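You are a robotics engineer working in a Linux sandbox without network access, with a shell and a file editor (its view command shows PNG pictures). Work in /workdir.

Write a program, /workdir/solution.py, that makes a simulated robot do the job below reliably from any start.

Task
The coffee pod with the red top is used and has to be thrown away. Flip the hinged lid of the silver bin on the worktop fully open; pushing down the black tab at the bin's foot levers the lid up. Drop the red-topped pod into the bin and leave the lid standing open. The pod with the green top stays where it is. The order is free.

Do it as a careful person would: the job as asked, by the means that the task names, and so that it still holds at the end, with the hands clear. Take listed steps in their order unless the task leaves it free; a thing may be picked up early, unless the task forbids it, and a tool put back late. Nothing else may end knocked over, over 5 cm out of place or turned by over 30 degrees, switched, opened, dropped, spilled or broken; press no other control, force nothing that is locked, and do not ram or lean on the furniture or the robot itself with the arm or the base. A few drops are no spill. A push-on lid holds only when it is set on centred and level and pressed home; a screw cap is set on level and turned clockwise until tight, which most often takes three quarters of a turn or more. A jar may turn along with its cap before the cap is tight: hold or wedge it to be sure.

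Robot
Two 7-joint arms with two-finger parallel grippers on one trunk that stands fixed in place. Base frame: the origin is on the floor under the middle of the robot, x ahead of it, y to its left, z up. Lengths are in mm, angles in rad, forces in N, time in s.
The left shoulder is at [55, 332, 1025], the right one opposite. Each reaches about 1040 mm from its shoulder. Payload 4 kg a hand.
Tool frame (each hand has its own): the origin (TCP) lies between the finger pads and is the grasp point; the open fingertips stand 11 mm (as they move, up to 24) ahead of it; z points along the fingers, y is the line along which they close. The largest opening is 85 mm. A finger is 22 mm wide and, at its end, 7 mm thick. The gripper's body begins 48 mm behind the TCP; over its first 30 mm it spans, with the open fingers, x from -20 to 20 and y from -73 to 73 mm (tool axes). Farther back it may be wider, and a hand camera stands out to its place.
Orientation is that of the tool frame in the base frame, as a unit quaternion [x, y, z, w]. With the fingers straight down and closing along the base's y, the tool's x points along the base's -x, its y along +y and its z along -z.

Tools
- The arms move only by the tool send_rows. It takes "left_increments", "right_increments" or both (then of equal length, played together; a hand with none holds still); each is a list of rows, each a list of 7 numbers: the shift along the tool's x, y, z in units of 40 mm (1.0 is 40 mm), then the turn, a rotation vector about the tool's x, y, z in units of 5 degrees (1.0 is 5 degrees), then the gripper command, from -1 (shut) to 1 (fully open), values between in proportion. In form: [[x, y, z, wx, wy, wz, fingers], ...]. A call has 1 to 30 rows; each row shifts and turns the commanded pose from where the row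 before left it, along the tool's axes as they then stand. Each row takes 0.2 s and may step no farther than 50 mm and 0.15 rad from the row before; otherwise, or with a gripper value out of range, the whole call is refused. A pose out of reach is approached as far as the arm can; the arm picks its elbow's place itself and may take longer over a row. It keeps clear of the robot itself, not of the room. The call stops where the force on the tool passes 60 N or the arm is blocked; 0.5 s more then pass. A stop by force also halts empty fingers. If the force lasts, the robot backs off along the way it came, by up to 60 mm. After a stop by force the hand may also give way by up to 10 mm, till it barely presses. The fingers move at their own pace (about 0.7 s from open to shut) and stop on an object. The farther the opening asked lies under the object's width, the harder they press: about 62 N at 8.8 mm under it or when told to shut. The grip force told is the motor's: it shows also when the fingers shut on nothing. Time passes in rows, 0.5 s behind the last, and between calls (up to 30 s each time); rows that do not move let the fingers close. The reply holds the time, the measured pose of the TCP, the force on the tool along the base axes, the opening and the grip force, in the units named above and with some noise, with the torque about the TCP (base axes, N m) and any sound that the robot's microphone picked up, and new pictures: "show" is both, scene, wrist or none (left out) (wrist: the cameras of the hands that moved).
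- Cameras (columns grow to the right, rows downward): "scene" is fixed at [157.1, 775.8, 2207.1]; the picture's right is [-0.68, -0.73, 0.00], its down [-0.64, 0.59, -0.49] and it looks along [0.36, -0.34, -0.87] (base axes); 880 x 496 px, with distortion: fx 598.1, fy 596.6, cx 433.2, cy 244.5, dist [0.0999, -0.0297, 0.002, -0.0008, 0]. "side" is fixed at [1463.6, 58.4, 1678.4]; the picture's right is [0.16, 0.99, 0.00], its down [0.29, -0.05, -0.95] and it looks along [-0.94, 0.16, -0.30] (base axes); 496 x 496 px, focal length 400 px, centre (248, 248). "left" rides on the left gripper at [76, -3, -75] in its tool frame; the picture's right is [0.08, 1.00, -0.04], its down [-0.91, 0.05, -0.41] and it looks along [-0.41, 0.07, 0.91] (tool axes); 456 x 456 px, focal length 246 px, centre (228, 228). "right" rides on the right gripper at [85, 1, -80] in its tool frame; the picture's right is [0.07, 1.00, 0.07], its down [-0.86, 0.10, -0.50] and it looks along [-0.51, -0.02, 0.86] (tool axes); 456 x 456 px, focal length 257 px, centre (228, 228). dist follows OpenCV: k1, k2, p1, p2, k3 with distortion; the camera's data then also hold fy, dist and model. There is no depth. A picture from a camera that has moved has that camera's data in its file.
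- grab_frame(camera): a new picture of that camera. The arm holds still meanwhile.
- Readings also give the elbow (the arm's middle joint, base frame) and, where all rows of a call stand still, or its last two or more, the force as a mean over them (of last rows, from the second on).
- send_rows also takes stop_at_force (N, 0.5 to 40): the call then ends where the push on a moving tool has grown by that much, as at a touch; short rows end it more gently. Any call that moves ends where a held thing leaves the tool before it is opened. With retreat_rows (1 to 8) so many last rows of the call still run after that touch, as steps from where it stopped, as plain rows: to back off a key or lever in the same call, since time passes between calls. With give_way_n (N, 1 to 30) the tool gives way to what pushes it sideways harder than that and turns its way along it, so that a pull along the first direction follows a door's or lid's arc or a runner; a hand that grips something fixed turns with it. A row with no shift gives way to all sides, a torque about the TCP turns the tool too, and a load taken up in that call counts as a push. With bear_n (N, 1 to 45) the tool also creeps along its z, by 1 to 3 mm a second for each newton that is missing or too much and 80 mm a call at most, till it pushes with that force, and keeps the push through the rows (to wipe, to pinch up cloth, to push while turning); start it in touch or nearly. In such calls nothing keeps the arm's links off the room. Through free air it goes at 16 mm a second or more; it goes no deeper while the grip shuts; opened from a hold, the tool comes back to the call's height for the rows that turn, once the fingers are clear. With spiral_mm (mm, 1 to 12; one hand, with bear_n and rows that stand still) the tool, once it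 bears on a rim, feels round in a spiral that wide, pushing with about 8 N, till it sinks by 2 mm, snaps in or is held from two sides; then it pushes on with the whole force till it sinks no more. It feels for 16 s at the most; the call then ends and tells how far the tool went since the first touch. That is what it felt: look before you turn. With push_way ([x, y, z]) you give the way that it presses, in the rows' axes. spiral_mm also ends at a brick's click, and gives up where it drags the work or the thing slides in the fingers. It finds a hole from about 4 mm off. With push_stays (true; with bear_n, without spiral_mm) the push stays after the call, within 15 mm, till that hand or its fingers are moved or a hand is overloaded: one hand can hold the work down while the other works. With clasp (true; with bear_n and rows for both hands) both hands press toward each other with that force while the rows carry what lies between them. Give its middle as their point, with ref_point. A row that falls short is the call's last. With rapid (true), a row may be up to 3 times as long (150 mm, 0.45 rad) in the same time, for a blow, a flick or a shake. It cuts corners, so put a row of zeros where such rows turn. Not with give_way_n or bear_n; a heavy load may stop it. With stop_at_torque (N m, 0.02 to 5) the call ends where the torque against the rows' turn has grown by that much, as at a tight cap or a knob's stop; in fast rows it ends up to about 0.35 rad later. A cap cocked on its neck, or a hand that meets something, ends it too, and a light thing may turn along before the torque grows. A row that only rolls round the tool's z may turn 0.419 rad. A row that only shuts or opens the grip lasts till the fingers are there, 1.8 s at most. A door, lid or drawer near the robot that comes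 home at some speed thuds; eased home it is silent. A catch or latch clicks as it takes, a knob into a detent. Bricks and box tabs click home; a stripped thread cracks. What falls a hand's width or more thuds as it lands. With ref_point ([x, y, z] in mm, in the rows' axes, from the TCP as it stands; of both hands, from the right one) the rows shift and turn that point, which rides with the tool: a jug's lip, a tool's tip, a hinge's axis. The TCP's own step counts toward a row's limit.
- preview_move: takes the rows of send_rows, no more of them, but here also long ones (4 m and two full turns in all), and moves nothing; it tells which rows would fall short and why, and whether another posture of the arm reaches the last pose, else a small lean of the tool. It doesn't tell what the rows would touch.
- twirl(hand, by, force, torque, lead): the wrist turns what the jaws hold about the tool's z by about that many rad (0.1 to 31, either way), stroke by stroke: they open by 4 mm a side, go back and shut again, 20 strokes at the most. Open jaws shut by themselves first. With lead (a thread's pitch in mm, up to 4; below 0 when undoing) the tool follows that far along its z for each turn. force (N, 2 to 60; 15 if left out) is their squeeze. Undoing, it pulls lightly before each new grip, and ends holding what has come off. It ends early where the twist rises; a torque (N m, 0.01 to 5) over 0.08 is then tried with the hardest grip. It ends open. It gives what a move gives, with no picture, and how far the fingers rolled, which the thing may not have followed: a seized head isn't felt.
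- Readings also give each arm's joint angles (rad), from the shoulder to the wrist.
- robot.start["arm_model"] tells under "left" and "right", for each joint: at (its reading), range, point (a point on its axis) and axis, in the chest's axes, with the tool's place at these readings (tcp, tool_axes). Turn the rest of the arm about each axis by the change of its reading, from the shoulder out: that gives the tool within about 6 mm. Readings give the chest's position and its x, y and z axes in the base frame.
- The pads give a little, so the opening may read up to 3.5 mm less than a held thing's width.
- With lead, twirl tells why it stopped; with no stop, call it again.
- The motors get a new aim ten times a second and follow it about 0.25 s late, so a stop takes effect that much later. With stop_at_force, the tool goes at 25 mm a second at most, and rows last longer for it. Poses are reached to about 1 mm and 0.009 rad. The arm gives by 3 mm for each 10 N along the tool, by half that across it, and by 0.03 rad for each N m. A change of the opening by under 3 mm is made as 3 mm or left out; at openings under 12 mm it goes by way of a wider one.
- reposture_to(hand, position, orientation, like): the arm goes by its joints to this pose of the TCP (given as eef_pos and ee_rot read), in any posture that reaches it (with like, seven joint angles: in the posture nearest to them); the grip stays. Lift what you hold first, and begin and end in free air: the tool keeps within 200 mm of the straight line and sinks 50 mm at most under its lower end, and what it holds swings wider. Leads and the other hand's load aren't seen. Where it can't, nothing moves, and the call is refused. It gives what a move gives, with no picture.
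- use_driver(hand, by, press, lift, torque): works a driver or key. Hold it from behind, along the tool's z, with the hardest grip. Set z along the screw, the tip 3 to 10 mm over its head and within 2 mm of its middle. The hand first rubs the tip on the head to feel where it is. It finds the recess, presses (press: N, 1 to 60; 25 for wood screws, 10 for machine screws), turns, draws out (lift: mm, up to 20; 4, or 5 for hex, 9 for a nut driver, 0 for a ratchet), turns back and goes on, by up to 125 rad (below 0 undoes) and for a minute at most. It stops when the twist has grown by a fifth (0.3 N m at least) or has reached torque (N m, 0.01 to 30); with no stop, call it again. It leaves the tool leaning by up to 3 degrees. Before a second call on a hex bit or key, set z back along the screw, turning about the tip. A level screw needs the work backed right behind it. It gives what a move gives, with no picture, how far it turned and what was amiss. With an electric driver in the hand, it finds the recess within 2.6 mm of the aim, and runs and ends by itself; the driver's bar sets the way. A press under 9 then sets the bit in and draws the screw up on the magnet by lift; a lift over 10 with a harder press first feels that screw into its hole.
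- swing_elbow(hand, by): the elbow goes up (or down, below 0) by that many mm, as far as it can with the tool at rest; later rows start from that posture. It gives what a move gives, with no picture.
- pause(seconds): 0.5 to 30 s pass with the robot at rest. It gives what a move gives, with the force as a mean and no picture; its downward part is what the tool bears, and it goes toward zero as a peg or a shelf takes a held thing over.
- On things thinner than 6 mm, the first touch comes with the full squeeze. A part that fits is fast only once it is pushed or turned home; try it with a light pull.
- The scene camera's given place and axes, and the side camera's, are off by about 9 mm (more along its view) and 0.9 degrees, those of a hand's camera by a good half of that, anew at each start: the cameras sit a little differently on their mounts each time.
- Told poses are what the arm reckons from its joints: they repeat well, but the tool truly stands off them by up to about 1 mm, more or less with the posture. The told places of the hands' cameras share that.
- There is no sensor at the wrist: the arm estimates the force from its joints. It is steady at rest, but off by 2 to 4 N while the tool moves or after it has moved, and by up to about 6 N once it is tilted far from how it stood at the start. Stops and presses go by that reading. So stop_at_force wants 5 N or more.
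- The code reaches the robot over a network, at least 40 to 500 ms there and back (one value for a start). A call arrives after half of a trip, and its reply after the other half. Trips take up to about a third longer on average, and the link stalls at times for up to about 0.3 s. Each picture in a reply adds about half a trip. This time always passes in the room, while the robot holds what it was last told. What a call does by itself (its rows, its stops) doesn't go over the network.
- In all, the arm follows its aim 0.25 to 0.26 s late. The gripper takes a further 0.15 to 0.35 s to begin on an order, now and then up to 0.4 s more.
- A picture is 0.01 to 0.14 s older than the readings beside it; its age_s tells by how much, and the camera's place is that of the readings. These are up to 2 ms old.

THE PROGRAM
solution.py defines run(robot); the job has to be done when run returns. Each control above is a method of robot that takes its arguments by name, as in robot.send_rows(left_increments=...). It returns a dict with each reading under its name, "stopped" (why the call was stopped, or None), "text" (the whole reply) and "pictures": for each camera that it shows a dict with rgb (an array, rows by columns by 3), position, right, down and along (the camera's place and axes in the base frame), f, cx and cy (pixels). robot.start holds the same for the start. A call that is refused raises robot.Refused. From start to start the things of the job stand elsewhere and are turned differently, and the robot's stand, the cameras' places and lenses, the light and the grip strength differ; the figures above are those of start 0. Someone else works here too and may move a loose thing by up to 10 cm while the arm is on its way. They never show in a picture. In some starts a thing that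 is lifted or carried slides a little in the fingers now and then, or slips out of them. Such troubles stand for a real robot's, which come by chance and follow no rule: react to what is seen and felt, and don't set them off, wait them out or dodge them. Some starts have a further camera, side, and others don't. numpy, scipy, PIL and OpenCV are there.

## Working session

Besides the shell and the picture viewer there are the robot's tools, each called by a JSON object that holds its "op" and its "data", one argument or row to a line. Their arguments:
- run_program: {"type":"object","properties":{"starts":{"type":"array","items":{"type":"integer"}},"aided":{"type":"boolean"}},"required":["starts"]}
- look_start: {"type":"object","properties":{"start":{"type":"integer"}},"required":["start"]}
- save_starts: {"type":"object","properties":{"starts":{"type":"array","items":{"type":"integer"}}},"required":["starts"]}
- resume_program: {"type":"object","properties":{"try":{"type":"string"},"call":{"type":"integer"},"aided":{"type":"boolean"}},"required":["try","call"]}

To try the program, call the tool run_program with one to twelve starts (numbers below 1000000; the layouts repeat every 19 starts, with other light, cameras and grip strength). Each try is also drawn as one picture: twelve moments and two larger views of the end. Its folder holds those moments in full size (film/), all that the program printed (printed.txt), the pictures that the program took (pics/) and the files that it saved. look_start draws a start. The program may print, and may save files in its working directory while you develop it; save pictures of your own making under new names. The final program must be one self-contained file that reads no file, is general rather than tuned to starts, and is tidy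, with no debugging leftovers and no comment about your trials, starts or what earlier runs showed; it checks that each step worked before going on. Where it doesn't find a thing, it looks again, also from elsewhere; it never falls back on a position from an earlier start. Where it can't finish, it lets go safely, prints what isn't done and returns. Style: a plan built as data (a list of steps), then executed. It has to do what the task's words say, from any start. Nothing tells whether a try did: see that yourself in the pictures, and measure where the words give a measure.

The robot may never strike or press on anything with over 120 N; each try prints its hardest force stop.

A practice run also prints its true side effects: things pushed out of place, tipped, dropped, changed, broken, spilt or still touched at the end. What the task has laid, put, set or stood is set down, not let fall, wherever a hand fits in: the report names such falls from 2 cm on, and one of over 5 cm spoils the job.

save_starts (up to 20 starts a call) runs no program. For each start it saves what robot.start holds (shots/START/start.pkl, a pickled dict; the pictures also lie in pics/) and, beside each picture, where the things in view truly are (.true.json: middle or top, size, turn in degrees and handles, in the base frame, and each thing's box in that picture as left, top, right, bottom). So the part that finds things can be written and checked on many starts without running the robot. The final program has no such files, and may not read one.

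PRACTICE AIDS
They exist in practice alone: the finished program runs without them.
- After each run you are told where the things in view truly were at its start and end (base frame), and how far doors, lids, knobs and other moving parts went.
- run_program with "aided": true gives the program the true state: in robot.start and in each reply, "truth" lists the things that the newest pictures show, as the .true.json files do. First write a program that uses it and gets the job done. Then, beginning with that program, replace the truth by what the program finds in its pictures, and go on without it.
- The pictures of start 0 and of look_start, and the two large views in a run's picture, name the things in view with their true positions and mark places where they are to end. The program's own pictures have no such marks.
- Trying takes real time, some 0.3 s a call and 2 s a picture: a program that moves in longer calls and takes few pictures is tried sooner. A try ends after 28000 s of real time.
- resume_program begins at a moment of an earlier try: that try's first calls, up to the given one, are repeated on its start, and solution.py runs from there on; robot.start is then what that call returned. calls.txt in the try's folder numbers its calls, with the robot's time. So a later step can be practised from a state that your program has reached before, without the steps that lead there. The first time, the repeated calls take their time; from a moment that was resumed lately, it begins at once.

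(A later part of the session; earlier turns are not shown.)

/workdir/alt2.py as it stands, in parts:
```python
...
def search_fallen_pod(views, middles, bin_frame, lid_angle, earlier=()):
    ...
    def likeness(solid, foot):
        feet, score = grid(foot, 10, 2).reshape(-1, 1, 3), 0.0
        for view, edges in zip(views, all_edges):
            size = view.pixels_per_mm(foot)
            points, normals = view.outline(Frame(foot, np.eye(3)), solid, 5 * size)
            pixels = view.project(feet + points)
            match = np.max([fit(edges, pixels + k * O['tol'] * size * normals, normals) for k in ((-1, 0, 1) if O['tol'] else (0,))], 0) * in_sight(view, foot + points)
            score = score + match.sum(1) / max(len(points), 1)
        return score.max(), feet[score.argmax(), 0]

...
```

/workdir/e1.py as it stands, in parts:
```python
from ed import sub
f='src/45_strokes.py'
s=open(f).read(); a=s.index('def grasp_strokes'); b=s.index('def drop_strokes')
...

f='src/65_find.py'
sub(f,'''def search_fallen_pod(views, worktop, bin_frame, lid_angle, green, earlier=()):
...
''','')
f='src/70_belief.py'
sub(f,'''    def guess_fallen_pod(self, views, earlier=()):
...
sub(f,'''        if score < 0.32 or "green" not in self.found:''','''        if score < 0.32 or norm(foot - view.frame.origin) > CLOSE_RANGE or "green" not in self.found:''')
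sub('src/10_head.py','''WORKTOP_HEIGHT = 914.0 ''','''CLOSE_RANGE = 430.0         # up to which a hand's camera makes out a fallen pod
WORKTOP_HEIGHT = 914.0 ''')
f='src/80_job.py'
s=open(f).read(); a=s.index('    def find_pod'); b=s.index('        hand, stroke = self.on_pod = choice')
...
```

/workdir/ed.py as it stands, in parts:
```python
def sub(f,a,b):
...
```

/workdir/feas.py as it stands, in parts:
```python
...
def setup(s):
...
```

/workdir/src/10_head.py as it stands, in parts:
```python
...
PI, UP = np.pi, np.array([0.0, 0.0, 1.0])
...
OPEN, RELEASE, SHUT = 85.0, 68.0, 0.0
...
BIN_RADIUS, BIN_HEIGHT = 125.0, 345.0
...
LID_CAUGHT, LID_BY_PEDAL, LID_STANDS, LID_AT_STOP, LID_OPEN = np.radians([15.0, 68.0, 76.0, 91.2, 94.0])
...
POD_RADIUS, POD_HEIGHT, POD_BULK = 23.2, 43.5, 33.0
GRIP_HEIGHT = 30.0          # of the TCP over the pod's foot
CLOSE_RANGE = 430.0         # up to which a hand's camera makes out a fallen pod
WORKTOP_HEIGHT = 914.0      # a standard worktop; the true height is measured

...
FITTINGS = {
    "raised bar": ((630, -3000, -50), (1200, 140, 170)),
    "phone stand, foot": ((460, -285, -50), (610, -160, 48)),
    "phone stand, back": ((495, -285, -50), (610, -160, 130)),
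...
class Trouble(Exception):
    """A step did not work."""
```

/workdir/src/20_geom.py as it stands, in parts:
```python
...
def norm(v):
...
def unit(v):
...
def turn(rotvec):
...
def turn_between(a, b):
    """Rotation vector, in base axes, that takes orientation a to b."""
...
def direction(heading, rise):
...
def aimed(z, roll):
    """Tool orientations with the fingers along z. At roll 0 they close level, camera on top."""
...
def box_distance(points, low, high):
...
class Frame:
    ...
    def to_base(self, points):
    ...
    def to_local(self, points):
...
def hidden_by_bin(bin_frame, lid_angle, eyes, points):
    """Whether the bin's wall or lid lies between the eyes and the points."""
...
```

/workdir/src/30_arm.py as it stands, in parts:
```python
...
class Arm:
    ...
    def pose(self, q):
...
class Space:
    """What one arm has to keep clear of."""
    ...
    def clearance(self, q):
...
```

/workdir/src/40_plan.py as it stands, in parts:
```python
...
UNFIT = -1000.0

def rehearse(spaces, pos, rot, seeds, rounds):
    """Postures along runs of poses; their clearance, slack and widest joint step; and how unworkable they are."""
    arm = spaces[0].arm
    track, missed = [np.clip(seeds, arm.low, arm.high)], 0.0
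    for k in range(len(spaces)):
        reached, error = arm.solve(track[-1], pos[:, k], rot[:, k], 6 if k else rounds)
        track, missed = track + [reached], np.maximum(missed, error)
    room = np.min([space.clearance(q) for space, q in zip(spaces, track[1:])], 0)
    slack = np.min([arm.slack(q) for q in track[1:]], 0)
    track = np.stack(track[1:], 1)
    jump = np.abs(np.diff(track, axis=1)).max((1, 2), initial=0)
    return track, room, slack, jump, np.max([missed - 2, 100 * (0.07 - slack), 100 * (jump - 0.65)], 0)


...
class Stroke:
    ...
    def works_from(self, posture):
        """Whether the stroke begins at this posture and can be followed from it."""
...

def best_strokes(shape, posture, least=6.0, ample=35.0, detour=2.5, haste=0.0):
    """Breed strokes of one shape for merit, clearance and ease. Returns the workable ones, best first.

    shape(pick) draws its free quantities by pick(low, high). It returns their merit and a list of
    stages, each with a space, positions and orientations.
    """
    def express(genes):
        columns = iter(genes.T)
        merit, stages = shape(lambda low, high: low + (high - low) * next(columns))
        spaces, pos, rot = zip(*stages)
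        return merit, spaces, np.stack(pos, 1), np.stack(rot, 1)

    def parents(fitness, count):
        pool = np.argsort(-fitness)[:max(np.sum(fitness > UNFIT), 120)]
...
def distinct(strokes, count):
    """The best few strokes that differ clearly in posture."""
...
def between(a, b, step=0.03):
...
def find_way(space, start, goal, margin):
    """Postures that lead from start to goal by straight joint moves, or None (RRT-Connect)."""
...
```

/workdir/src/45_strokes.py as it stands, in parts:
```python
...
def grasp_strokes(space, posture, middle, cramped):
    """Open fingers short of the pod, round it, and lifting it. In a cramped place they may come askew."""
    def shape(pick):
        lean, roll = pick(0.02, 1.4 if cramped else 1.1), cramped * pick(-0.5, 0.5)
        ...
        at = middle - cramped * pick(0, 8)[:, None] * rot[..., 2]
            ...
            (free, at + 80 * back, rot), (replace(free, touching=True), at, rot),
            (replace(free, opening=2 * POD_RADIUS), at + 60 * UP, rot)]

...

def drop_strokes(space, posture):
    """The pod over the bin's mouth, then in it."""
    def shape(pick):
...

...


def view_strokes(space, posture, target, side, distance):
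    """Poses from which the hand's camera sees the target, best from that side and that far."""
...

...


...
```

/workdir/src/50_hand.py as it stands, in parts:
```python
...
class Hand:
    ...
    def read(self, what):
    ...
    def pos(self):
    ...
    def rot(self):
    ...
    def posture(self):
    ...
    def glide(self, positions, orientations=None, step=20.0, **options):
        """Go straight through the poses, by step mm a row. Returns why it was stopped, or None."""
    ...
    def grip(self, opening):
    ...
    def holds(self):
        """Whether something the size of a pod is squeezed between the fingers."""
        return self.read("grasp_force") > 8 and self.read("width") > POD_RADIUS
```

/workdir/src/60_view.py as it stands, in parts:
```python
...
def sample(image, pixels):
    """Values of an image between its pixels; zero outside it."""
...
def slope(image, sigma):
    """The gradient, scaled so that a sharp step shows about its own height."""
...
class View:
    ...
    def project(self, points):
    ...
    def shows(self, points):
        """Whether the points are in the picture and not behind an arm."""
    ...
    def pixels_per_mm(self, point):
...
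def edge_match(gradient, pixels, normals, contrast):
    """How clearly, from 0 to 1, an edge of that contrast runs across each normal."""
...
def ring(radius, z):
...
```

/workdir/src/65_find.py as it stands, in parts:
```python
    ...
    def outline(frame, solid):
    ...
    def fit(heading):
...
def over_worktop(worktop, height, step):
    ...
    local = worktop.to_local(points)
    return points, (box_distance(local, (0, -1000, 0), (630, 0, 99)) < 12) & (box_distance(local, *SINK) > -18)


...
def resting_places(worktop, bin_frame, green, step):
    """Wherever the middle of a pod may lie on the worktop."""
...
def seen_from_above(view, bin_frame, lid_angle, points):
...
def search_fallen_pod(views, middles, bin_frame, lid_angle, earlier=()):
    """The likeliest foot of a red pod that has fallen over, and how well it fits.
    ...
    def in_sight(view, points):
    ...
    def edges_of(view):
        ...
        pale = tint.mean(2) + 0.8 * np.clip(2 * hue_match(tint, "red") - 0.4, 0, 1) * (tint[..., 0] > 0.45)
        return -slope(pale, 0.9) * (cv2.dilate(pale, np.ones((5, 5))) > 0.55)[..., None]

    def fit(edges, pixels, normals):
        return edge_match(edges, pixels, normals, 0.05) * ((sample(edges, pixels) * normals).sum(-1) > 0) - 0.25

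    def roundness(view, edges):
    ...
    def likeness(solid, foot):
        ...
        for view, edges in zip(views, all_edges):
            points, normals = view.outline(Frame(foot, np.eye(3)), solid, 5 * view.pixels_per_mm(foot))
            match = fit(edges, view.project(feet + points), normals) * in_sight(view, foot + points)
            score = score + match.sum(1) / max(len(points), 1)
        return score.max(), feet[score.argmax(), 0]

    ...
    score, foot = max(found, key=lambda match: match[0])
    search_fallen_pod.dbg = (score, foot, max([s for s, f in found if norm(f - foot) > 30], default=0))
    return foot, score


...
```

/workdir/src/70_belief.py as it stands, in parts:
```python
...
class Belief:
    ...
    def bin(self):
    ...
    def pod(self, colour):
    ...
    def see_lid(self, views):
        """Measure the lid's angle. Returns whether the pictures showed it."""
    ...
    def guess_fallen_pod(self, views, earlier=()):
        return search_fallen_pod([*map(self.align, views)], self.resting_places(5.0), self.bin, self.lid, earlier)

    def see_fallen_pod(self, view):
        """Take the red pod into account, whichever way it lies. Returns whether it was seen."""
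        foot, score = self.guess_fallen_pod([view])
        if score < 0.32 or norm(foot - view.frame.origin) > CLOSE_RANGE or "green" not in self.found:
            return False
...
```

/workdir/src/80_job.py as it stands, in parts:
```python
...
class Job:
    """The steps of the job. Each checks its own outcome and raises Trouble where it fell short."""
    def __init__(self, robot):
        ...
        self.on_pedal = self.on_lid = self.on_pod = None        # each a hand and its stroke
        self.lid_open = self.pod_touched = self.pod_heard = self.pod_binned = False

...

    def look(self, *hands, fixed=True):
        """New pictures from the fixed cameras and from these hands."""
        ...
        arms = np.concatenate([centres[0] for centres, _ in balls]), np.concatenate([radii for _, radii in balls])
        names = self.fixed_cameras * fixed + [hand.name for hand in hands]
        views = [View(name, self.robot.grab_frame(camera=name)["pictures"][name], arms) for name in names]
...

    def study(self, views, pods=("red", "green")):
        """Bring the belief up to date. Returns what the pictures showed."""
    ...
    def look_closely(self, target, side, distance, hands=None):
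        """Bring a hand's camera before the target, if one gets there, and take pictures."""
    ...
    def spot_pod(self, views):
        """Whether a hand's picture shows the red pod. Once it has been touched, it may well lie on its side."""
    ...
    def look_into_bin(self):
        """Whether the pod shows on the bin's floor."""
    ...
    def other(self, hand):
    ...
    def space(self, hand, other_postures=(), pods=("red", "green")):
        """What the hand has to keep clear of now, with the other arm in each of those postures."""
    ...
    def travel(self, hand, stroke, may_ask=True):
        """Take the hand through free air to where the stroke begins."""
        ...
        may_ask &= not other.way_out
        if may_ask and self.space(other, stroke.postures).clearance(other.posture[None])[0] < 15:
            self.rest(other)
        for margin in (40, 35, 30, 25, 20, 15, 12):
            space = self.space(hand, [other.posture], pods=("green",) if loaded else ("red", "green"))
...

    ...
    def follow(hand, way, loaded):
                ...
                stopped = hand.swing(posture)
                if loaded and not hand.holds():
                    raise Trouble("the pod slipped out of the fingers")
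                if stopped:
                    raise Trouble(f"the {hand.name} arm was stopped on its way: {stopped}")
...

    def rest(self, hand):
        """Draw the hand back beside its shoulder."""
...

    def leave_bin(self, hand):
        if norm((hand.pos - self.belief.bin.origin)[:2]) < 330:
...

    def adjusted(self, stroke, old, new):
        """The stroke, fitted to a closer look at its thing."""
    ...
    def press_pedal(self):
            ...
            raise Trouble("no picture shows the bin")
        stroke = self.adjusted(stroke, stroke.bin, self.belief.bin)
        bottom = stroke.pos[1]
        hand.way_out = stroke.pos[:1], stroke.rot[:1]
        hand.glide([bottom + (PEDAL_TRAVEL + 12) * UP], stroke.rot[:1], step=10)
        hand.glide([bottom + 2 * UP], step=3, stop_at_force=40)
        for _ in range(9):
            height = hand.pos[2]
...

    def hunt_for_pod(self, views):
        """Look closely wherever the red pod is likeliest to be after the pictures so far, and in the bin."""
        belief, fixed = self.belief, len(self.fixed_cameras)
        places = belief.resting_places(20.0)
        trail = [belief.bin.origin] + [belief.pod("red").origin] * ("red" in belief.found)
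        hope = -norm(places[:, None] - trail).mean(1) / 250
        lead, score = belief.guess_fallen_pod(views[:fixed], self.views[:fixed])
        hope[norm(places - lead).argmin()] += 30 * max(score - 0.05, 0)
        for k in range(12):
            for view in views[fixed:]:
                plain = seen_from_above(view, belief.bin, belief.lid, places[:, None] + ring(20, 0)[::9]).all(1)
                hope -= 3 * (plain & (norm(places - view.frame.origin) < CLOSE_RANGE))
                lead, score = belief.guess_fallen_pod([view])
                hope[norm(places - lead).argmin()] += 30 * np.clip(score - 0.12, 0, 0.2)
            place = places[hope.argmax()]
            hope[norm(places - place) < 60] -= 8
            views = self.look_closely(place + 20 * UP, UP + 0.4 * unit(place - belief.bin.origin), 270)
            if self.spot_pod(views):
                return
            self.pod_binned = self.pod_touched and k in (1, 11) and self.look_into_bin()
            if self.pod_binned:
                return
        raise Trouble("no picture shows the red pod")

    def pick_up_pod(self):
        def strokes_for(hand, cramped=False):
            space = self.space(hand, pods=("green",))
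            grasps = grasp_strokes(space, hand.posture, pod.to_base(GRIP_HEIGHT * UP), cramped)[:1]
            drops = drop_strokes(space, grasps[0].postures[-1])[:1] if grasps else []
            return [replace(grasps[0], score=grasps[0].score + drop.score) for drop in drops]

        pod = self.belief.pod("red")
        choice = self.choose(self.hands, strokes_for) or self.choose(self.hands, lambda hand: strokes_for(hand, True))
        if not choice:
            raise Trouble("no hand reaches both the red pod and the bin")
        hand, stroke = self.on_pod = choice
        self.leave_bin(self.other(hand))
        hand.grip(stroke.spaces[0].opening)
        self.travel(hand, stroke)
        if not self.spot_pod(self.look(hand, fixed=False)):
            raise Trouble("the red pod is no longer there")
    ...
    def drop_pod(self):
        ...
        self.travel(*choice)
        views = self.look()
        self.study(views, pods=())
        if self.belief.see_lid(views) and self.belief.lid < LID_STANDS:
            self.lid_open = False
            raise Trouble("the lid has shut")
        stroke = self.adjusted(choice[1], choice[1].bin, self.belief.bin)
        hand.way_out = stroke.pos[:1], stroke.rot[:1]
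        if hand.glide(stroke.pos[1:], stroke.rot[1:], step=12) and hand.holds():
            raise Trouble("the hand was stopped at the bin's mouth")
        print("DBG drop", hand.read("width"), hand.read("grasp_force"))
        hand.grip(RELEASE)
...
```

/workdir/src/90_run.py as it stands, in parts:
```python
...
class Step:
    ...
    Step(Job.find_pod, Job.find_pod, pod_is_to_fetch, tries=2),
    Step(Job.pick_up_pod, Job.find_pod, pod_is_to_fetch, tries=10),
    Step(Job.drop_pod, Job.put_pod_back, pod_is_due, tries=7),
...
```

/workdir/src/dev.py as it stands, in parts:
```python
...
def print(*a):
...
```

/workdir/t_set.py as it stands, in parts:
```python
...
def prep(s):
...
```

View /workdir/v/a.png

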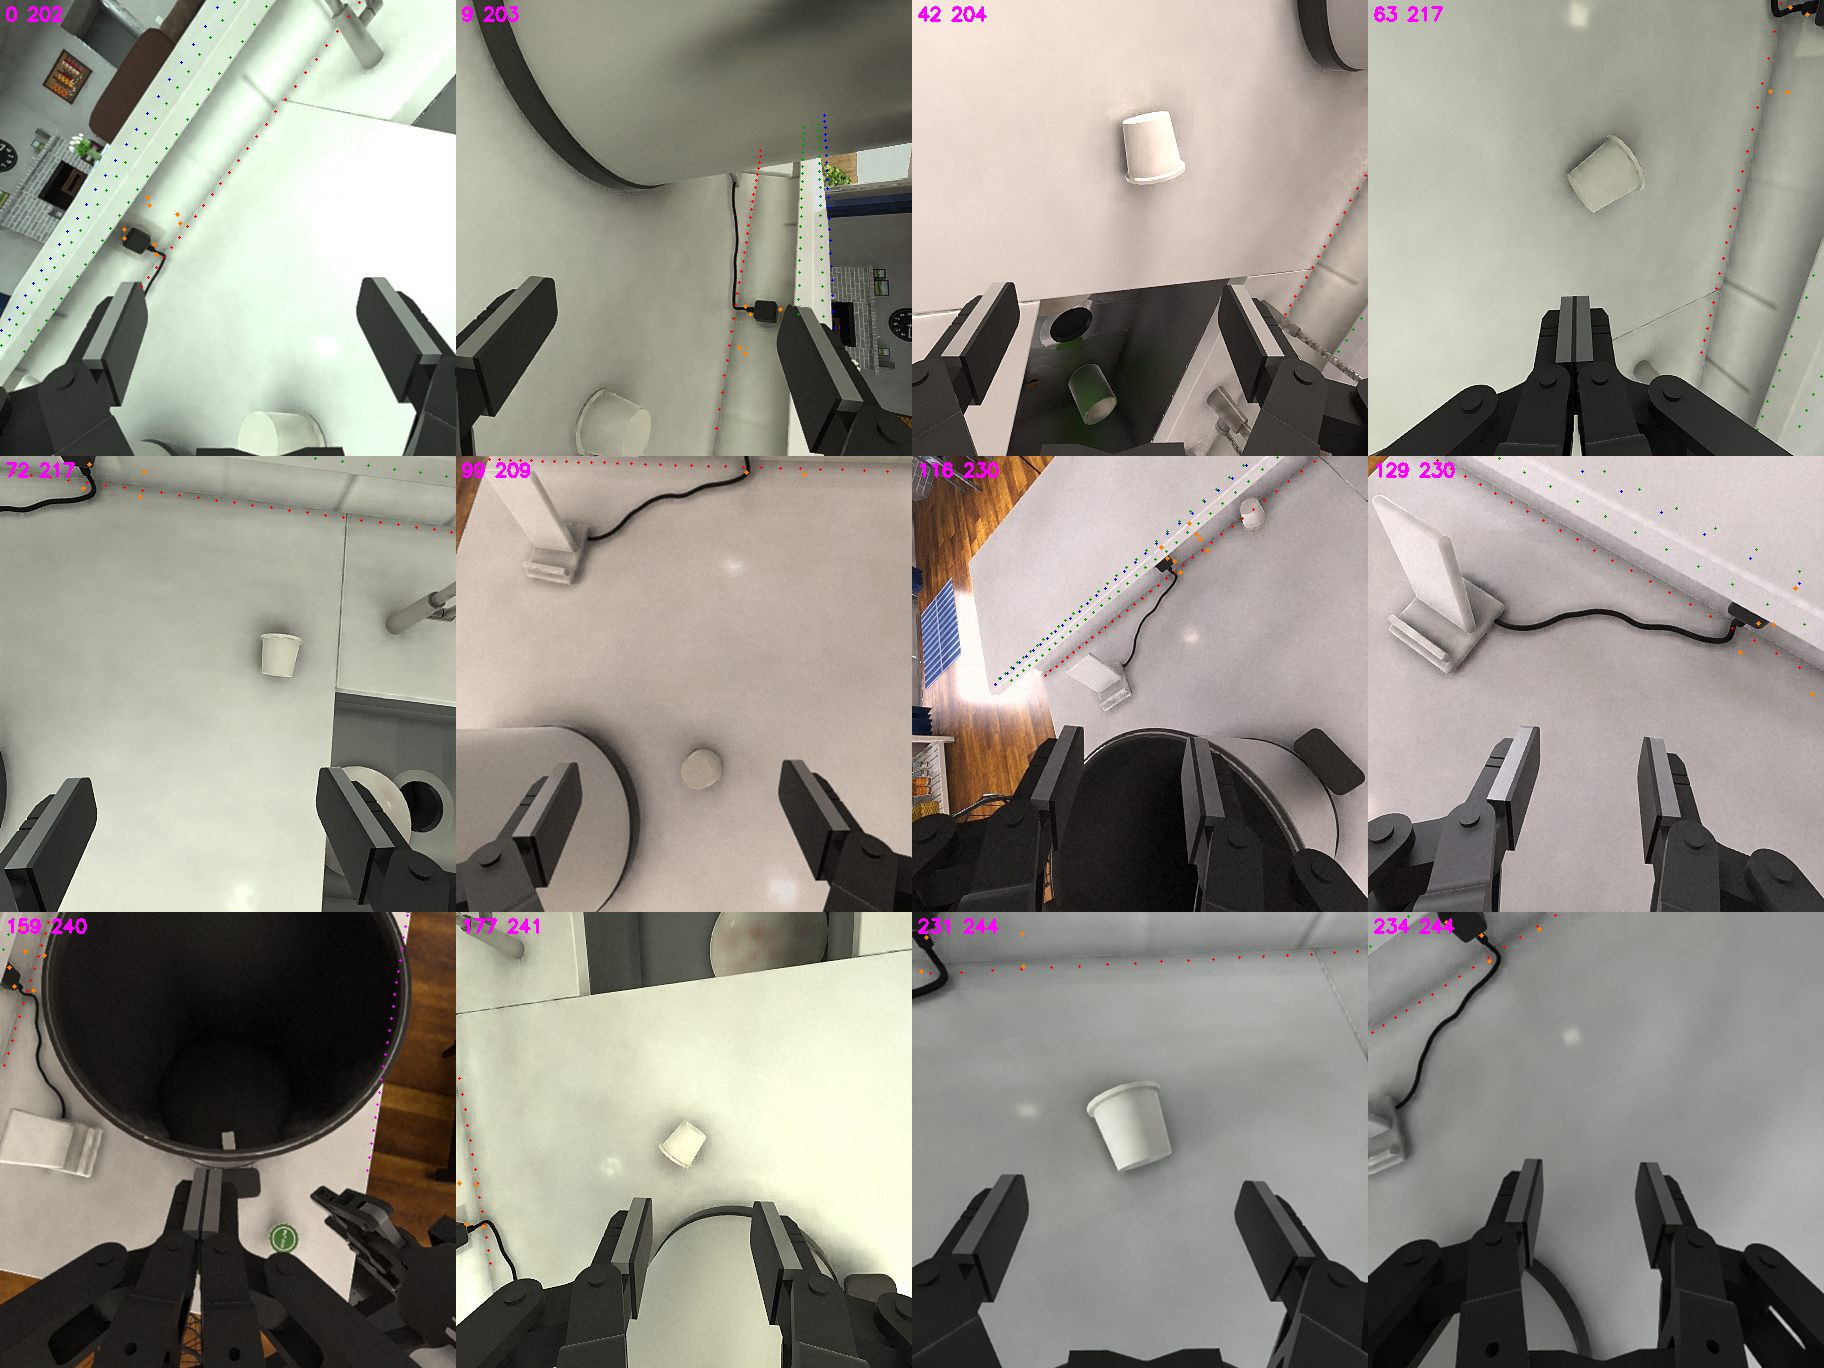

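```bash
cd /workdir && cat > t_x.py <<'E'
from t_set import *
X,Z=np.meshgrid(np.arange(560,740,1.),np.arange(200,-20,-1.)); acc=np.zeros(X.shape); cnt=np.zeros(X.shape)
for i,s in enumerate(S):
    b,v=prep(s); W=b.worktop
    if v.shows(W.to_base([[630,y,120] for y in range(-800,-300,50)])).sum()<4: continue
    g=norm(slope(np.sqrt(v.grey),1.0)).clip(0,.05).astype(np.float32)
    for y in range(-800,-300,50):
        P=W.to_base(np.dstack([X,0*X+y,Z])); ok=v.shows(P)&~hidden_by_bin(b.bin,b.lid,v.frame.origin,P); acc+=sample(g,v.project(P))*ok; cnt+=ok
A=acc/np.maximum(cnt,1); A=(A-A.min())/(A.max()-A.min()); im=cv2.applyColorMap(cv2.resize(np.uint8(255*A),None,fx=4,fy=4),cv2.COLORMAP_VIRIDIS)
for x in range(560,740,20): cv2.putText(im,str(x),((x-560)*4,12),0,.4,(255,255,255)); im[:,(x-560)*4]//=2
for z in range(200,-20,-20): cv2.putText(im,str(z),(0,(200-z)*4+12),0,.4,(255,255,255)); im[(200-z)*4]//=2
cv2.imwrite('v/a.png',im)
E
OMP_NUM_THREADS=1 python t_x.py
```

```text
(no output)
```

View /workdir/v/a.png

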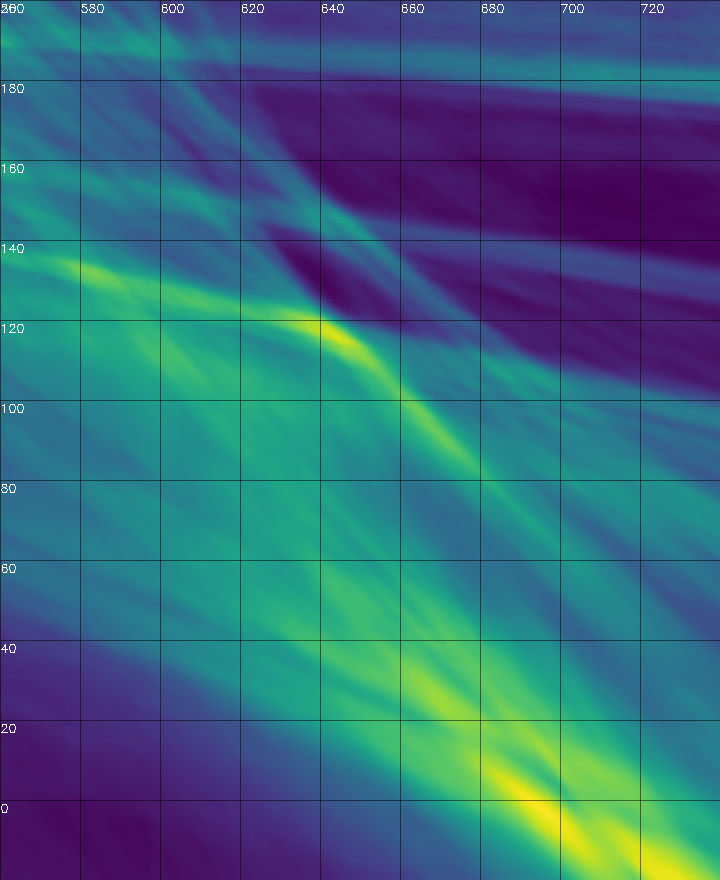

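```bash
cd /workdir && cp -r src src_bak1 && cat > e2.py <<'E'
from ed import sub
f='src/10_head.py'
sub(f,'''    "raised bar": ((630, -3000, -50), (1200, 140, 170)),
''','''    "back wall": ((692, -3000, -50), (1200, 140, 170)),
    "raised bar": ((630, -3000, 110), (1200, 140, 170)),
    "plug": ((655, -530, -50), (700, -455, 110)),
''')
sub(f,'''CLOSE_RANGE = 430.0         # up to which a hand's camera makes out a fallen pod
''','')

f='src/65_find.py'
sub(f,'''(box_distance(local, (0, -1000, 0), (630, 0, 99)) < 12)''','''(box_distance(local, (0, -1000, 0), (680, 0, 99)) < 12)''')
sub(f,'''(cv2.dilate(pale, np.ones((5, 5))) > 0.55)[..., None]''','''(cv2.erode(pale, np.ones((5, 5))) > 0.25)[..., None]''')
sub(f,'''        return edge_match(edges, pixels, normals, 0.05) * ((sample(edges, pixels) * normals).sum(-1) > 0) - 0.25
''','''        paler_inside = (sample(edges, pixels) * normals).sum(-1) > 0
        return edge_match(edges, pixels, normals, 0.05) * np.where(paler_inside, 1, 0.3) - 0.25
''')
sub(f,'''            points, normals = view.outline(Frame(foot, np.eye(3)), solid, 5 * view.pixels_per_mm(foot))
            match = fit(edges, view.project(feet + points), normals) * in_sight(view, foot + points)
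            score = score + match.sum(1) / max(len(points), 1)
''','''            size = view.pixels_per_mm(foot)
            points, normals = view.outline(Frame(foot, np.eye(3)), solid, 5 * size)
            pixels = view.project(feet + points)
            match = np.max([fit(edges, pixels + play * size * normals, normals) for play in (-0.7, 0, 0.7)], 0)
            score = score + (match * in_sight(view, foot + points)).sum(1) / max(len(points), 1)
''')
sub(f,'''    search_fallen_pod.dbg = (score, foot, max([s for s, f in found if norm(f - foot) > 30], default=0))
''','')

f='src/70_belief.py'
sub(f,'''        return search_fallen_pod([*map(self.align, views)], self.resting_places(5.0), self.bin, self.lid, earlier)
''','''        """The likeliest foot of the fallen pod, and how much better it fits than anything would by chance."""
        foot, score = search_fallen_pod([*map(self.align, views)], self.resting_places(5), self.bin, self.lid, earlier)
        return foot, score - (0.2 if earlier else norm(foot - views[0].frame.origin) / 1000)
''')
sub(f,'''        foot, score = self.guess_fallen_pod([view])
        if score < 0.32 or norm(foot - view.frame.origin) > CLOSE_RANGE or "green" not in self.found:''','''        foot, margin = self.guess_fallen_pod([view])
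        if margin < 0.05 or "green" not in self.found:''')

f='src/40_plan.py'
sub(f,'''detour=2.5, haste=0.0):''','''detour=2.5, haste=0.0, anchored=False):''')
sub(f,'''    stages, each with a space, positions and orientations.
''','''    stages, each with a space, positions and orientations. Anchored strokes begin in the given posture.
''')
sub(f,'''rehearse(spaces, pos, rot, seeds, rounds)
        lack''','''rehearse(spaces, pos, rot, np.where(anchored, posture, seeds), rounds)
        lack''')

f='src/45_strokes.py'
sub(f,'''at + 60 * UP, rot)]''','''at + 60 * unit(UP + cramped * back), rot)]''')
s=open(f).read(); a=s.index('def drop_strokes'); b=s.index('def view_strokes')
s=s[:a]+'''def drop_stages(space, rot, pick):
    """The pod over the bin's mouth, then in it."""
    aside, height = pick(0, 55), pick(-30, 50)
    at = space.bin.to_base(direction(pick(-PI, PI), 0.0) * aside[:, None] + np.outer(BIN_HEIGHT + height, UP))
    over = at - 45 * rot[..., 2] + np.outer(55 - height + 30 * rot[:, 2, 2], UP).clip(0)
    return -0.25 * (aside + height), [(replace(space, opening=2 * POD_RADIUS, load=POD_BULK), over, rot),
                                      (replace(space, opening=RELEASE, load=POD_BULK), at, rot)]


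def drop_strokes(space, posture):
    def shape(pick):
        fingers = direction(pick(-PI, PI), -pick(0.07, 1.52))
        return drop_stages(space, aimed(fingers, PI * np.round(pick(0, 1)) + pick(-0.3, 0.3)), pick)

    return best_strokes(shape, posture, least=10, detour=6)


def carry_strokes(space, posture):
    """From that posture in one short curve over the bin's rim and into its mouth."""
    def shape(pick):
        last = turn(np.outer(pick(-2.2, 2.2), UP)) @ first @ turn(np.c_[pick(-0.5, 0.5), pick(-1.1, 1.1)] @ np.eye(2, 3))
        merit, stages = drop_stages(space, last, pick)
        loaded, end, _ = stages[0]
        bend = direction(bearing + pick(-1.6, 1.6), 0.0) * pick(150, 520)[:, None] + np.outer(pick(280, 540), UP)
        shares, pace = np.linspace(0, 1, 11) ** 1.3, np.exp(pick(-0.4, 0.7))[:, None]
        curve = [(1 - s) ** 2 * start + 2 * s * (1 - s) * (space.bin.origin + bend) + s ** 2 * end for s in shares]
        turns = [turn(s ** pace * turn_between(first, last)) @ first for s in shares]
        merit -= 0.1 * norm(np.diff(curve, axis=0)).sum(0) + 10 * norm(last[:, 2] - first[:, 2])
        return merit + 2 * UNFIT * (last[:, 2, 2] > -0.07), [*zip([loaded] * len(shares), curve, turns), stages[1]]

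    start, first = space.arm.pose(posture[None])
    bearing = np.arctan2(*(start[0] - space.bin.origin)[1::-1])
    return best_strokes(shape, posture, least=12, haste=20, anchored=True)


'''+s[b:]; open(f,'w').write(s)

f='src/50_hand.py'
sub(f,'''        return self.read("grasp_force") > 8 and self.read("width") > POD_RADIUS
''','''        return self.read("grasp_force") > 3 and self.read("width") > POD_RADIUS

    def hold_on(self):
        """Close the fingers a little at a time till they have the pod firmly, as it may have slid in them."""
        while self.read("grasp_force") < 25 and self.opening > 30:
            self.grip(min(self.opening - 5, 2 * POD_RADIUS - 8))
            print("DBG grip", self.opening, self.read("width"), self.read("grasp_force"))
        if not self.holds():
            raise Trouble("the pod is not in the fingers")
''')

f='src/80_job.py'
sub(f,'''                if loaded and not hand.holds():
                    raise Trouble("the pod slipped out of the fingers")
''','''                if loaded:
                    hand.hold_on()
''')
sub(f,'''        self.lid_open = self.pod_touched''','''        self.carry = None                                       # the stroke that follows the grasp
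        self.lid_open = self.pod_touched''')
s=open(f).read(); a=s.index('    def hunt_for_pod'); b=s.index('        views = self.look()\n        self.study(views, pods=())\n        if self.belief.see_lid(views) and self.belief.lid < LID_STANDS')
s=s[:a]+'''    def hunt_for_pod(self, views):
        """Look closely wherever the red pod is likeliest to be after the pictures so far, and in the bin."""
        def note_lead(foot, margin):
            chance[norm(places - foot).argmin()] += 0.3 * np.exp(15 * min(margin, 0.05))

        belief, fixed = self.belief, len(self.fixed_cameras)
        places = belief.resting_places(20)
        nearness = np.exp(-(norm(places[:, None] - places) / 130) ** 2)
        trail = [belief.bin.origin] + [belief.pod("red").origin] * ("red" in belief.found)
        chance = np.exp(-norm(places[:, None] - trail).min(1) / 300)
        chance, unvisited = chance / chance.sum(), np.ones(len(places))
        note_lead(*belief.guess_fallen_pod(views[:fixed], self.views[:fixed]))
        for k in range(12):
            for view in views[fixed:]:
                plain = seen_from_above(view, belief.bin, belief.lid, places[:, None] + ring(24, 0)[::9]).all(1)
                chance[plain & (norm(places - view.frame.origin) < 450)] *= 0.05
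                note_lead(*belief.guess_fallen_pod([view]))
            best = (nearness @ (chance * unvisited)).argmax()
            unvisited *= 1 - 0.95 * nearness[best]
            views = self.look_closely(places[best] + 20 * UP, UP + 0.4 * unit(places[best] - belief.bin.origin), 280)
            if self.spot_pod(views):
                return
            self.pod_binned = self.pod_touched and k in (0, 11) and self.look_into_bin()
            if self.pod_binned:
                return
        raise Trouble("no picture shows the red pod")

    def choose_grasp(self):
        """Pick a hand and a grasp, best one from which a short way leads into the bin."""
        middle = self.belief.pod("red").to_base(GRIP_HEIGHT * UP)
        for cramped in (False, True):
            grasps = [(hand, grasp) for hand in self.hands for grasp in distinct(
                grasp_strokes(self.space(hand, pods=("green",)), hand.posture, middle, cramped), 4)]
            for onward in (carry_strokes, drop_strokes):
                ways = [(grasp.score + carry.score, (hand, grasp), carry) for hand, grasp in grasps
                        for carry in onward(grasp.spaces[0], grasp.postures[-1])[:1]]
                if ways:
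                    _, self.on_pod, self.carry = max(ways, key=lambda way: way[0])
                    return
        raise Trouble("no hand reaches both the red pod and the bin")

    def pick_up_pod(self):
        (hand, stroke), pod = self.on_pod, self.belief.pod("red")
        self.leave_bin(self.other(hand))
        self.make_room(self.other(hand), self.carry)
        hand.grip(stroke.spaces[0].opening)
        self.travel(hand, stroke)
        if not self.spot_pod(self.look(hand)):
            raise Trouble("the red pod is no longer there")
        self.adjusted(self.carry, self.carry.bin, self.belief.bin)
        stroke = self.adjusted(stroke, pod, self.belief.pod("red"))
        hand.way_out, self.pod_touched = (stroke.pos[:1], stroke.rot[:1]), True
        if hand.glide(stroke.pos[:2], stroke.rot[:2], step=5, stop_at_force=10):
            raise Trouble("the fingers met something beside the pod")
        hand.hold_on()
        hand.way_out = stroke.pos[2:], stroke.rot[2:]
        hand.glide(*hand.way_out, step=15)
        hand.hold_on()
        hand.way_out = None

    def drop_pod(self):
        hand, stroke = self.on_pod[0], self.carry
        if not stroke.works_from(hand.posture):
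            strokes = drop_strokes(self.space(hand, pods=("green",)), hand.posture)
            if not strokes:
                raise Trouble("the hand doesn't reach the bin's mouth")
            stroke = strokes[0]
            self.travel(hand, stroke)
        stopped = hand.glide(stroke.pos[:-1], stroke.rot[:-1], step=30)
        print("DBG carried", len(stroke.pos), (hand.posture - stroke.postures[-2]).round(2), (hand.pos - stroke.pos[-2]).round(1))
        hand.hold_on()
        if stopped:
            raise Trouble(f"the hand was stopped on its way to the bin: {stopped}")
'''+s[b:]; open(f,'w').write(s)
sub(f,'''        stroke = self.adjusted(choice[1], choice[1].bin, self.belief.bin)
        hand.way_out = stroke.pos[:1], stroke.rot[:1]
        if hand.glide(stroke.pos[1:], stroke.rot[1:], step=12) and hand.holds():
            raise Trouble("the hand was stopped at the bin's mouth")
''','''        stroke = self.adjusted(stroke, stroke.bin, self.belief.bin)
        hand.way_out = stroke.pos[-2:-1], stroke.rot[-2:-1]
        hand.glide(stroke.pos[-1:], stroke.rot[-1:], step=12)
        if hand.holds() and norm(hand.pos - stroke.pos[-1]) > 20:
            raise Trouble("the hand did not get into the bin's mouth")
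''')
sub(f,'''        if may_ask and self.space(other, stroke.postures).clearance(other.posture[None])[0] < 15:
            self.rest(other)
''','''        if may_ask:
            self.make_room(other, stroke)
''')
sub(f,'''    def leave_bin(self''','''    def make_room(self, hand, stroke):
        """Draw the hand back if it is in the way of the other hand's stroke."""
        if self.space(hand, stroke.postures).clearance(hand.posture[None])[0] < 15:
            self.rest(hand)

    def leave_bin(self''')
sub(f,'''    def look(self, *hands, fixed=True):''','''    def look(self, *hands):''')
sub(f,'''self.fixed_cameras * fixed +''','''self.fixed_cameras +''')
sub('src/90_run.py','''    Step(Job.pick_up_pod,''','''    Step(Job.choose_grasp, Job.find_pod, pod_is_to_fetch),
    Step(Job.pick_up_pod,''')
E
python e2.py && sh build.sh; cat > feas3.py <<'E'
from t_bel import *
from feas import setup
for s in map(int,sys.argv[1:]):
    d,W,B,red,green,arms,Q=setup(s); out=[];t0=time.time()
    K=(np.array([320,185,0.]),np.array([356,229,0.])); P=red+8*UP
    for n in arms:
        o=arms['left' if n=='right' else 'right']
        op=Space(arms[n],W,K,B,(LID_OPEN,),(np.array([green,o.shoulder]),np.array([34,110])))
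        for g in distinct(grasp_strokes(op,Q[n],P,False),4):
            c=carry_strokes(op,g.postures[-1])
            if c:
                c=c[0]; q=np.concatenate([between(a,b) for a,b in zip(c.postures,c.postures[1:])])
                out.append(f"{n[0]} {g.score:.0f}+{c.score:.0f} len {norm(np.diff(c.pos[:-1],axis=0)).sum():.0f} room {c.spaces[0].clearance(q).min():.0f}|")
            else: out.append(f"{n[0]} {g.score:.0f} - |")
    print(s,*out,round(time.time()-t0,1),flush=True)
E
export OMP_NUM_THREADS=1; (python feas3.py 0 2 4 6 8 10 12 14 16 18 > v/f0.txt & python feas3.py 1 3 5 7 9 11 13 15 17 > v/f1.txt; wait); cat v/f0.txt v/f1.txt | sort -n
```

```text
undefined set() unused set()
long [537, 1198, 1213, 1650]
0 l 49+-54 len 574 room 11| l 46+-53 len 611 room 8| l 45 - | l 45+-75 len 626 room 1| r 40 - | r 39 - | r 37 - | r 36 - | 24.5
1 l 29+-19 len 577 room 32| l 27+-20 len 571 room 30| l 25+-29 len 577 room 33| l 17+-25 len 596 room 35| r 37+-17 len 569 room 35| r 35+-17 len 559 room 31| r 33+-19 len 550 room 36| r 33+-16 len 570 room 32| 18.9
2 l 48+-10 len 542 room 32| l 46+-26 len 543 room 35| l 46+-11 len 550 room 23| l 42+-7 len 528 room 36| r 39+-39 len 508 room 32| r 38+-41 len 529 room 31| r 36+-37 len 475 room 29| r 35+-41 len 492 room 27| 21.2
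3 l 8 - | l 7 - | l 2 - | l 0 - | r 42 - | r 39 - | r 38 - | r 38 - | 25.6
4 r 40+-40 len 682 room 27| r 38+-34 len 664 room 32| r 36+-32 len 665 room 30| r 35+-32 len 614 room 14| 12.8
5 r 45+-69 len 680 room -10| r 45+-46 len 541 room 18| r 44+-45 len 652 room 9| r 43+-67 len 609 room 17| 13.1
6 l 20+-32 len 567 room 27| l 18+-27 len 597 room 25| l 17+-32 len 571 room 30| l 15+-31 len 601 room 35| r 39+-15 len 552 room 34| r 37+-18 len 564 room 35| r 35+-20 len 596 room 35| r 35+-21 len 560 room 34| 19.6
7 r 42 - | r 39 - | r 39 - | r 36 - | 14.4
8 l 41+-15 len 598 room 34| l 39+-13 len 600 room 37| l 37+-19 len 605 room 37| l 36+-16 len 591 room 38| r 47+-34 len 544 room 33| r 45+-43 len 553 room 34| r 45 - | r 45+-18 len 581 room 29| 20.3
9 r 50+-22 len 566 room 30| r 49+-11 len 582 room 36| r 47+-10 len 581 room 34| r 46+-13 len 592 room 35| 10.1
10 l 15+-35 len 567 room 32| l 14+-36 len 542 room 27| l 10 - | l 7+-58 len 615 room 28| r 39+-16 len 551 room 36| r 38+-19 len 553 room 32| r 36+-15 len 537 room 35| r 35+-18 len 558 room 38| 21.5
11 r 48+-31 len 452 room 27| r 46+-31 len 499 room 36| r 45+-12 len 522 room 37| r 45+-32 len 528 room 24| 12.9
12 l 5+-26 len 516 room 16| l 4+-26 len 526 room 14| l -1+-33 len 507 room 13| l -3+-39 len 524 room 14| r 30+-25 len 529 room 29| r 24+-27 len 480 room 20| r 22+-26 len 516 room 31| r 16+-29 len 507 room 33| 21.5
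13 l 47+-26 len 478 room 29| l 44+-7 len 529 room 33| l 42+-12 len 537 room 30| l 41+-10 len 553 room 39| r 44+-72 len 576 room 12| r 43+-34 len 493 room 31| r 41+-33 len 508 room 34| r 38+-25 len 493 room 34| 21.2
14 l 47+-31 len 476 room 30| l 46+-20 len 557 room 26| l 45+-17 len 525 room 32| l 43+-18 len 543 room 32| r 49+-37 len 523 room 27| r 48+-18 len 515 room 26| r 47+-26 len 479 room 34| r 47+-15 len 537 room 35| 20.8
15 l -9 - | l -10 - | l -15 - | l -17 - | r 40+-18 len 568 room 28| r 38+-15 len 554 room 38| r 37+-11 len 549 room 36| r 36+-24 len 556 room 21| 22.2
16 l 46+-23 len 556 room 36| l 43+-14 len 559 room 35| l 39+-10 len 548 room 28| l 38+-13 len 556 room 33| r 41+-21 len 517 room 32| r 40+-20 len 516 room 33| r 40+-20 len 523 room 32| r 37+-24 len 519 room 35| 20.3
17 l 45+-21 len 564 room 30| l 43+-12 len 543 room 30| l 40+-12 len 560 room 32| l 39+-10 len 557 room 34| r 42+-26 len 548 room 35| r 40+-28 len 515 room 37| r 40+-26 len 534 room 34| r 36+-25 len 550 room 35| 21.2
18 l 27+-20 len 551 room 27| l 27+-31 len 548 room 26| l 20+-15 len 525 room 26| l 20+-28 len 508 room 30| r 46+-7 len 476 room 33| r 46+-22 len 458 room 33| r 44+-21 len 531 room 40| r 42+-27 len 487 room 33| 19.0
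```

```bash
cd /workdir && cat > feas4.py <<'E'
from t_bel import *
from feas import setup
for s in map(int,sys.argv[1:]):
    d,W,B,red,green,arms,Q=setup(s); out=[];t0=time.time()
    K=(np.array([320,185,0.]),np.array([356,229,0.])); P=red+8*UP
    print(s,'bin',W.to_local(B.origin).round(),'pod',W.to_local(P).round(),B.to_local(P).round())
    for n in arms:
        o=arms['left' if n=='right' else 'right']
        op=Space(arms[n],W,K,B,(LID_OPEN,),(np.array([green,o.shoulder]),np.array([34,110])))
        for g in distinct(grasp_strokes(op,Q[n],P,False),3):
            res=[]
            for dr in distinct(drop_strokes(op,g.postures[-1]),4):
              for m in (30,20):
                way=find_way(dr.spaces[0],g.postures[-1],dr.postures[0],m)
                if way:
                    pos,rot=arms[n].pose(np.concatenate([between(a,b) for a,b in zip(way,way[1:])]))
                    res.append((norm(np.diff(pos,axis=0)).sum(),dr,pos,rot))
            res.sort(key=lambda r:r[0])
            if res:
                L,dr,pos,rot=res[0]
                print(' ',n,round(g.score),[round(r[0]) for r in res],'turn',(turn_between(rot[0],rot[-1])).round(1),'z0',rot[0][:,2].round(1),'z1',rot[-1][:,2].round(1),'dq',(dr.postures[0]-g.postures[-1]).round(1),B.to_local(pos[::len(pos)//6]).round().tolist(),round(time.time()-t0),flush=True)
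E
export OMP_NUM_THREADS=1; (python feas4.py 3 0 > v/f0.txt & python feas4.py 7 5 > v/f1.txt; wait); cat v/f0.txt v/f1.txt
```

```text
3 bin [ 150. -372.    0.] pod [  50. -597.   30.] [-188. -159.   30.]
  right 42 [1203, 1299] turn [-0.1 -0.7 -0.4] z0 [ 0.5  0.2 -0.8] z1 [ 0.9 -0.1 -0.3] dq [ 0.6 -0.3 -0.4  0.  -1.6 -2.2  1.8] [[-188.0, -159.0, 90.0], [-189.0, -201.0, 251.0], [-210.0, -175.0, 584.0], [-53.0, -16.0, 741.0], [-36.0, -35.0, 704.0], [-16.0, -32.0, 578.0], [-4.0, 42.0, 405.0]] 41
  right 37 [1245, 1558] turn [ 0.2 -0.3 -0.2] z0 [ 0.7  0.2 -0.7] z1 [ 0.9  0.2 -0.4] dq [ 1.1 -0.2  1.1 -0.3 -0.4  0.3 -0.4] [[-188.0, -159.0, 90.0], [-201.0, -247.0, 384.0], [-201.0, -195.0, 639.0], [-73.0, -19.0, 751.0], [1.0, 1.0, 644.0], [29.0, 14.0, 512.0], [11.0, 41.0, 412.0]] 59
0 bin [ 158. -361.    0.] pod [ 187. -589.   30.] [-221.  -63.   30.]
  left 49 [1138, 1160, 1197, 1199, 1232, 1321, 1472, 1735] turn [ 0.  -0.2 -0.6] z0 [ 0.1  0.4 -0.9] z1 [ 0.5  0.2 -0.9] dq [-1.2 -0.2 -0.9 -0.6 -0.1  0.4  1.3] [[-221.0, -63.0, 90.0], [-270.0, -101.0, 262.0], [-307.0, -67.0, 444.0], [-250.0, -68.0, 591.0], [-150.0, -38.0, 744.0], [-35.0, -53.0, 564.0], [-14.0, 7.0, 434.0]] 7
  left 46 [1129, 1165, 1198, 1200, 1227, 1281, 1343, 1381] turn [ 0.2 -0.2 -0.4] z0 [ 0.4  0.2 -0.9] z1 [ 0.6  0.2 -0.7] dq [-0.7 -0.3 -0.1 -0.5 -0.3  0.5  1. ] [[-221.0, -63.0, 90.0], [-273.0, -127.0, 393.0], [-223.0, -24.0, 699.0], [-147.0, -25.0, 690.0], [-56.0, -11.0, 681.0], [-12.0, -14.0, 585.0], [-2.0, 7.0, 435.0]] 12
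  left 45 [1047, 1103, 1195, 1195, 1220, 1264, 1278, 1474] turn [-0.1 -0.   0. ] z0 [ 0.4  0.3 -0.9] z1 [ 0.5  0.2 -0.9] dq [-0.6 -0.1 -0.2 -1.  -0.5  0.7  1.1] [[-221.0, -63.0, 90.0], [-235.0, -84.0, 247.0], [-239.0, -49.0, 409.0], [-242.0, -5.0, 587.0], [-95.0, 39.0, 672.0], [-15.0, 11.0, 521.0], [-9.0, 17.0, 413.0]] 17
7 bin [ 231. -407.    0.] pod [ 162. -682.   30.] [ -47. -279.   30.]
  right 42 [1429, 1490, 1549, 1645, 1648, 1748] turn [-0.  -0.7 -0.5] z0 [ 0.5  0.1 -0.8] z1 [ 0.9 -0.3 -0.4] dq [ 0.9 -0.1  0.8 -0.3  0.5  0.3 -1.2] [[-47.0, -279.0, 90.0], [-20.0, -349.0, 292.0], [-32.0, -332.0, 547.0], [-94.0, -219.0, 791.0], [-62.0, -45.0, 811.0], [5.0, 29.0, 616.0], [-1.0, 64.0, 412.0]] 8
  right 39 [1290, 1357, 1487, 1828] turn [-0.2 -0.6 -0.1] z0 [ 0.6 -0.  -0.8] z1 [ 0.9 -0.3 -0.3] dq [ 0.9 -0.1  0.6 -0.4  0.4  0.4 -0.6] [[-47.0, -279.0, 90.0], [-74.0, -351.0, 368.0], [-114.0, -190.0, 617.0], [-88.0, -150.0, 685.0], [-41.0, -12.0, 742.0], [37.0, 67.0, 603.0], [17.0, 69.0, 406.0]] 16
  right 37 [1448, 1500, 1522, 1529, 1847] turn [-0.  -0.6 -1. ] z0 [ 0.5  0.5 -0.7] z1 [ 0.9 -0.3 -0.2] dq [ 0.9 -0.2 -0.2 -0.2  2.2  0.  -2.4] [[-47.0, -279.0, 90.0], [-68.0, -332.0, 244.0], [-130.0, -339.0, 522.0], [-111.0, -169.0, 707.0], [-66.0, -54.0, 797.0], [-3.0, 93.0, 620.0], [10.0, 62.0, 427.0]] 24
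5 bin [ 240. -455.    0.] pod [  37. -707.   30.] [-322.  -32.   30.]
  right 45 [980, 990, 1010, 1121, 1171, 1374, 1525, 1554] turn [ 0.2 -0.8 -0.8] z0 [ 0.3  0.2 -0.9] z1 [ 0.9 -0.2 -0.4] dq [-1.6  1.3 -2.   0.1  0.6 -0.3 -1.9] [[-322.0, -32.0, 90.0], [-310.0, -34.0, 242.0], [-295.0, 7.0, 409.0], [-241.0, 85.0, 547.0], [-143.0, 173.0, 625.0], [-45.0, 142.0, 568.0], [7.0, 46.0, 423.0]] 5
  right 45 [753, 1219, 1251, 1276, 1338] turn [ 1.5 -0.3 -2.1] z0 [ 0.3 -0.2 -0.9] z1 [ 0.7  0.1 -0.7] dq [ 0.6 -0.3  0.1 -0.3 -0.   0.1 -3. ] [[-322.0, -32.0, 90.0], [-142.0, 142.0, 208.0], [9.0, 193.0, 364.0], [20.0, 159.0, 411.0], [2.0, 104.0, 408.0], [-8.0, 59.0, 405.0]] 11
  right 44 [1066, 1094, 1167, 1182, 1194, 1209, 1626] turn [ 0.3 -0.7 -0.7] z0 [ 0.3  0.2 -0.9] z1 [ 0.9 -0.1 -0.5] dq [ 0.6 -0.4 -0.6  0.1 -1.6 -2.1  1. ] [[-322.0, -32.0, 90.0], [-265.0, -80.0, 375.0], [-225.0, 2.0, 624.0], [-131.0, 18.0, 699.0], [-62.0, 8.0, 663.0], [-31.0, 1.0, 566.0], [-2.0, 37.0, 415.0]] 17
```

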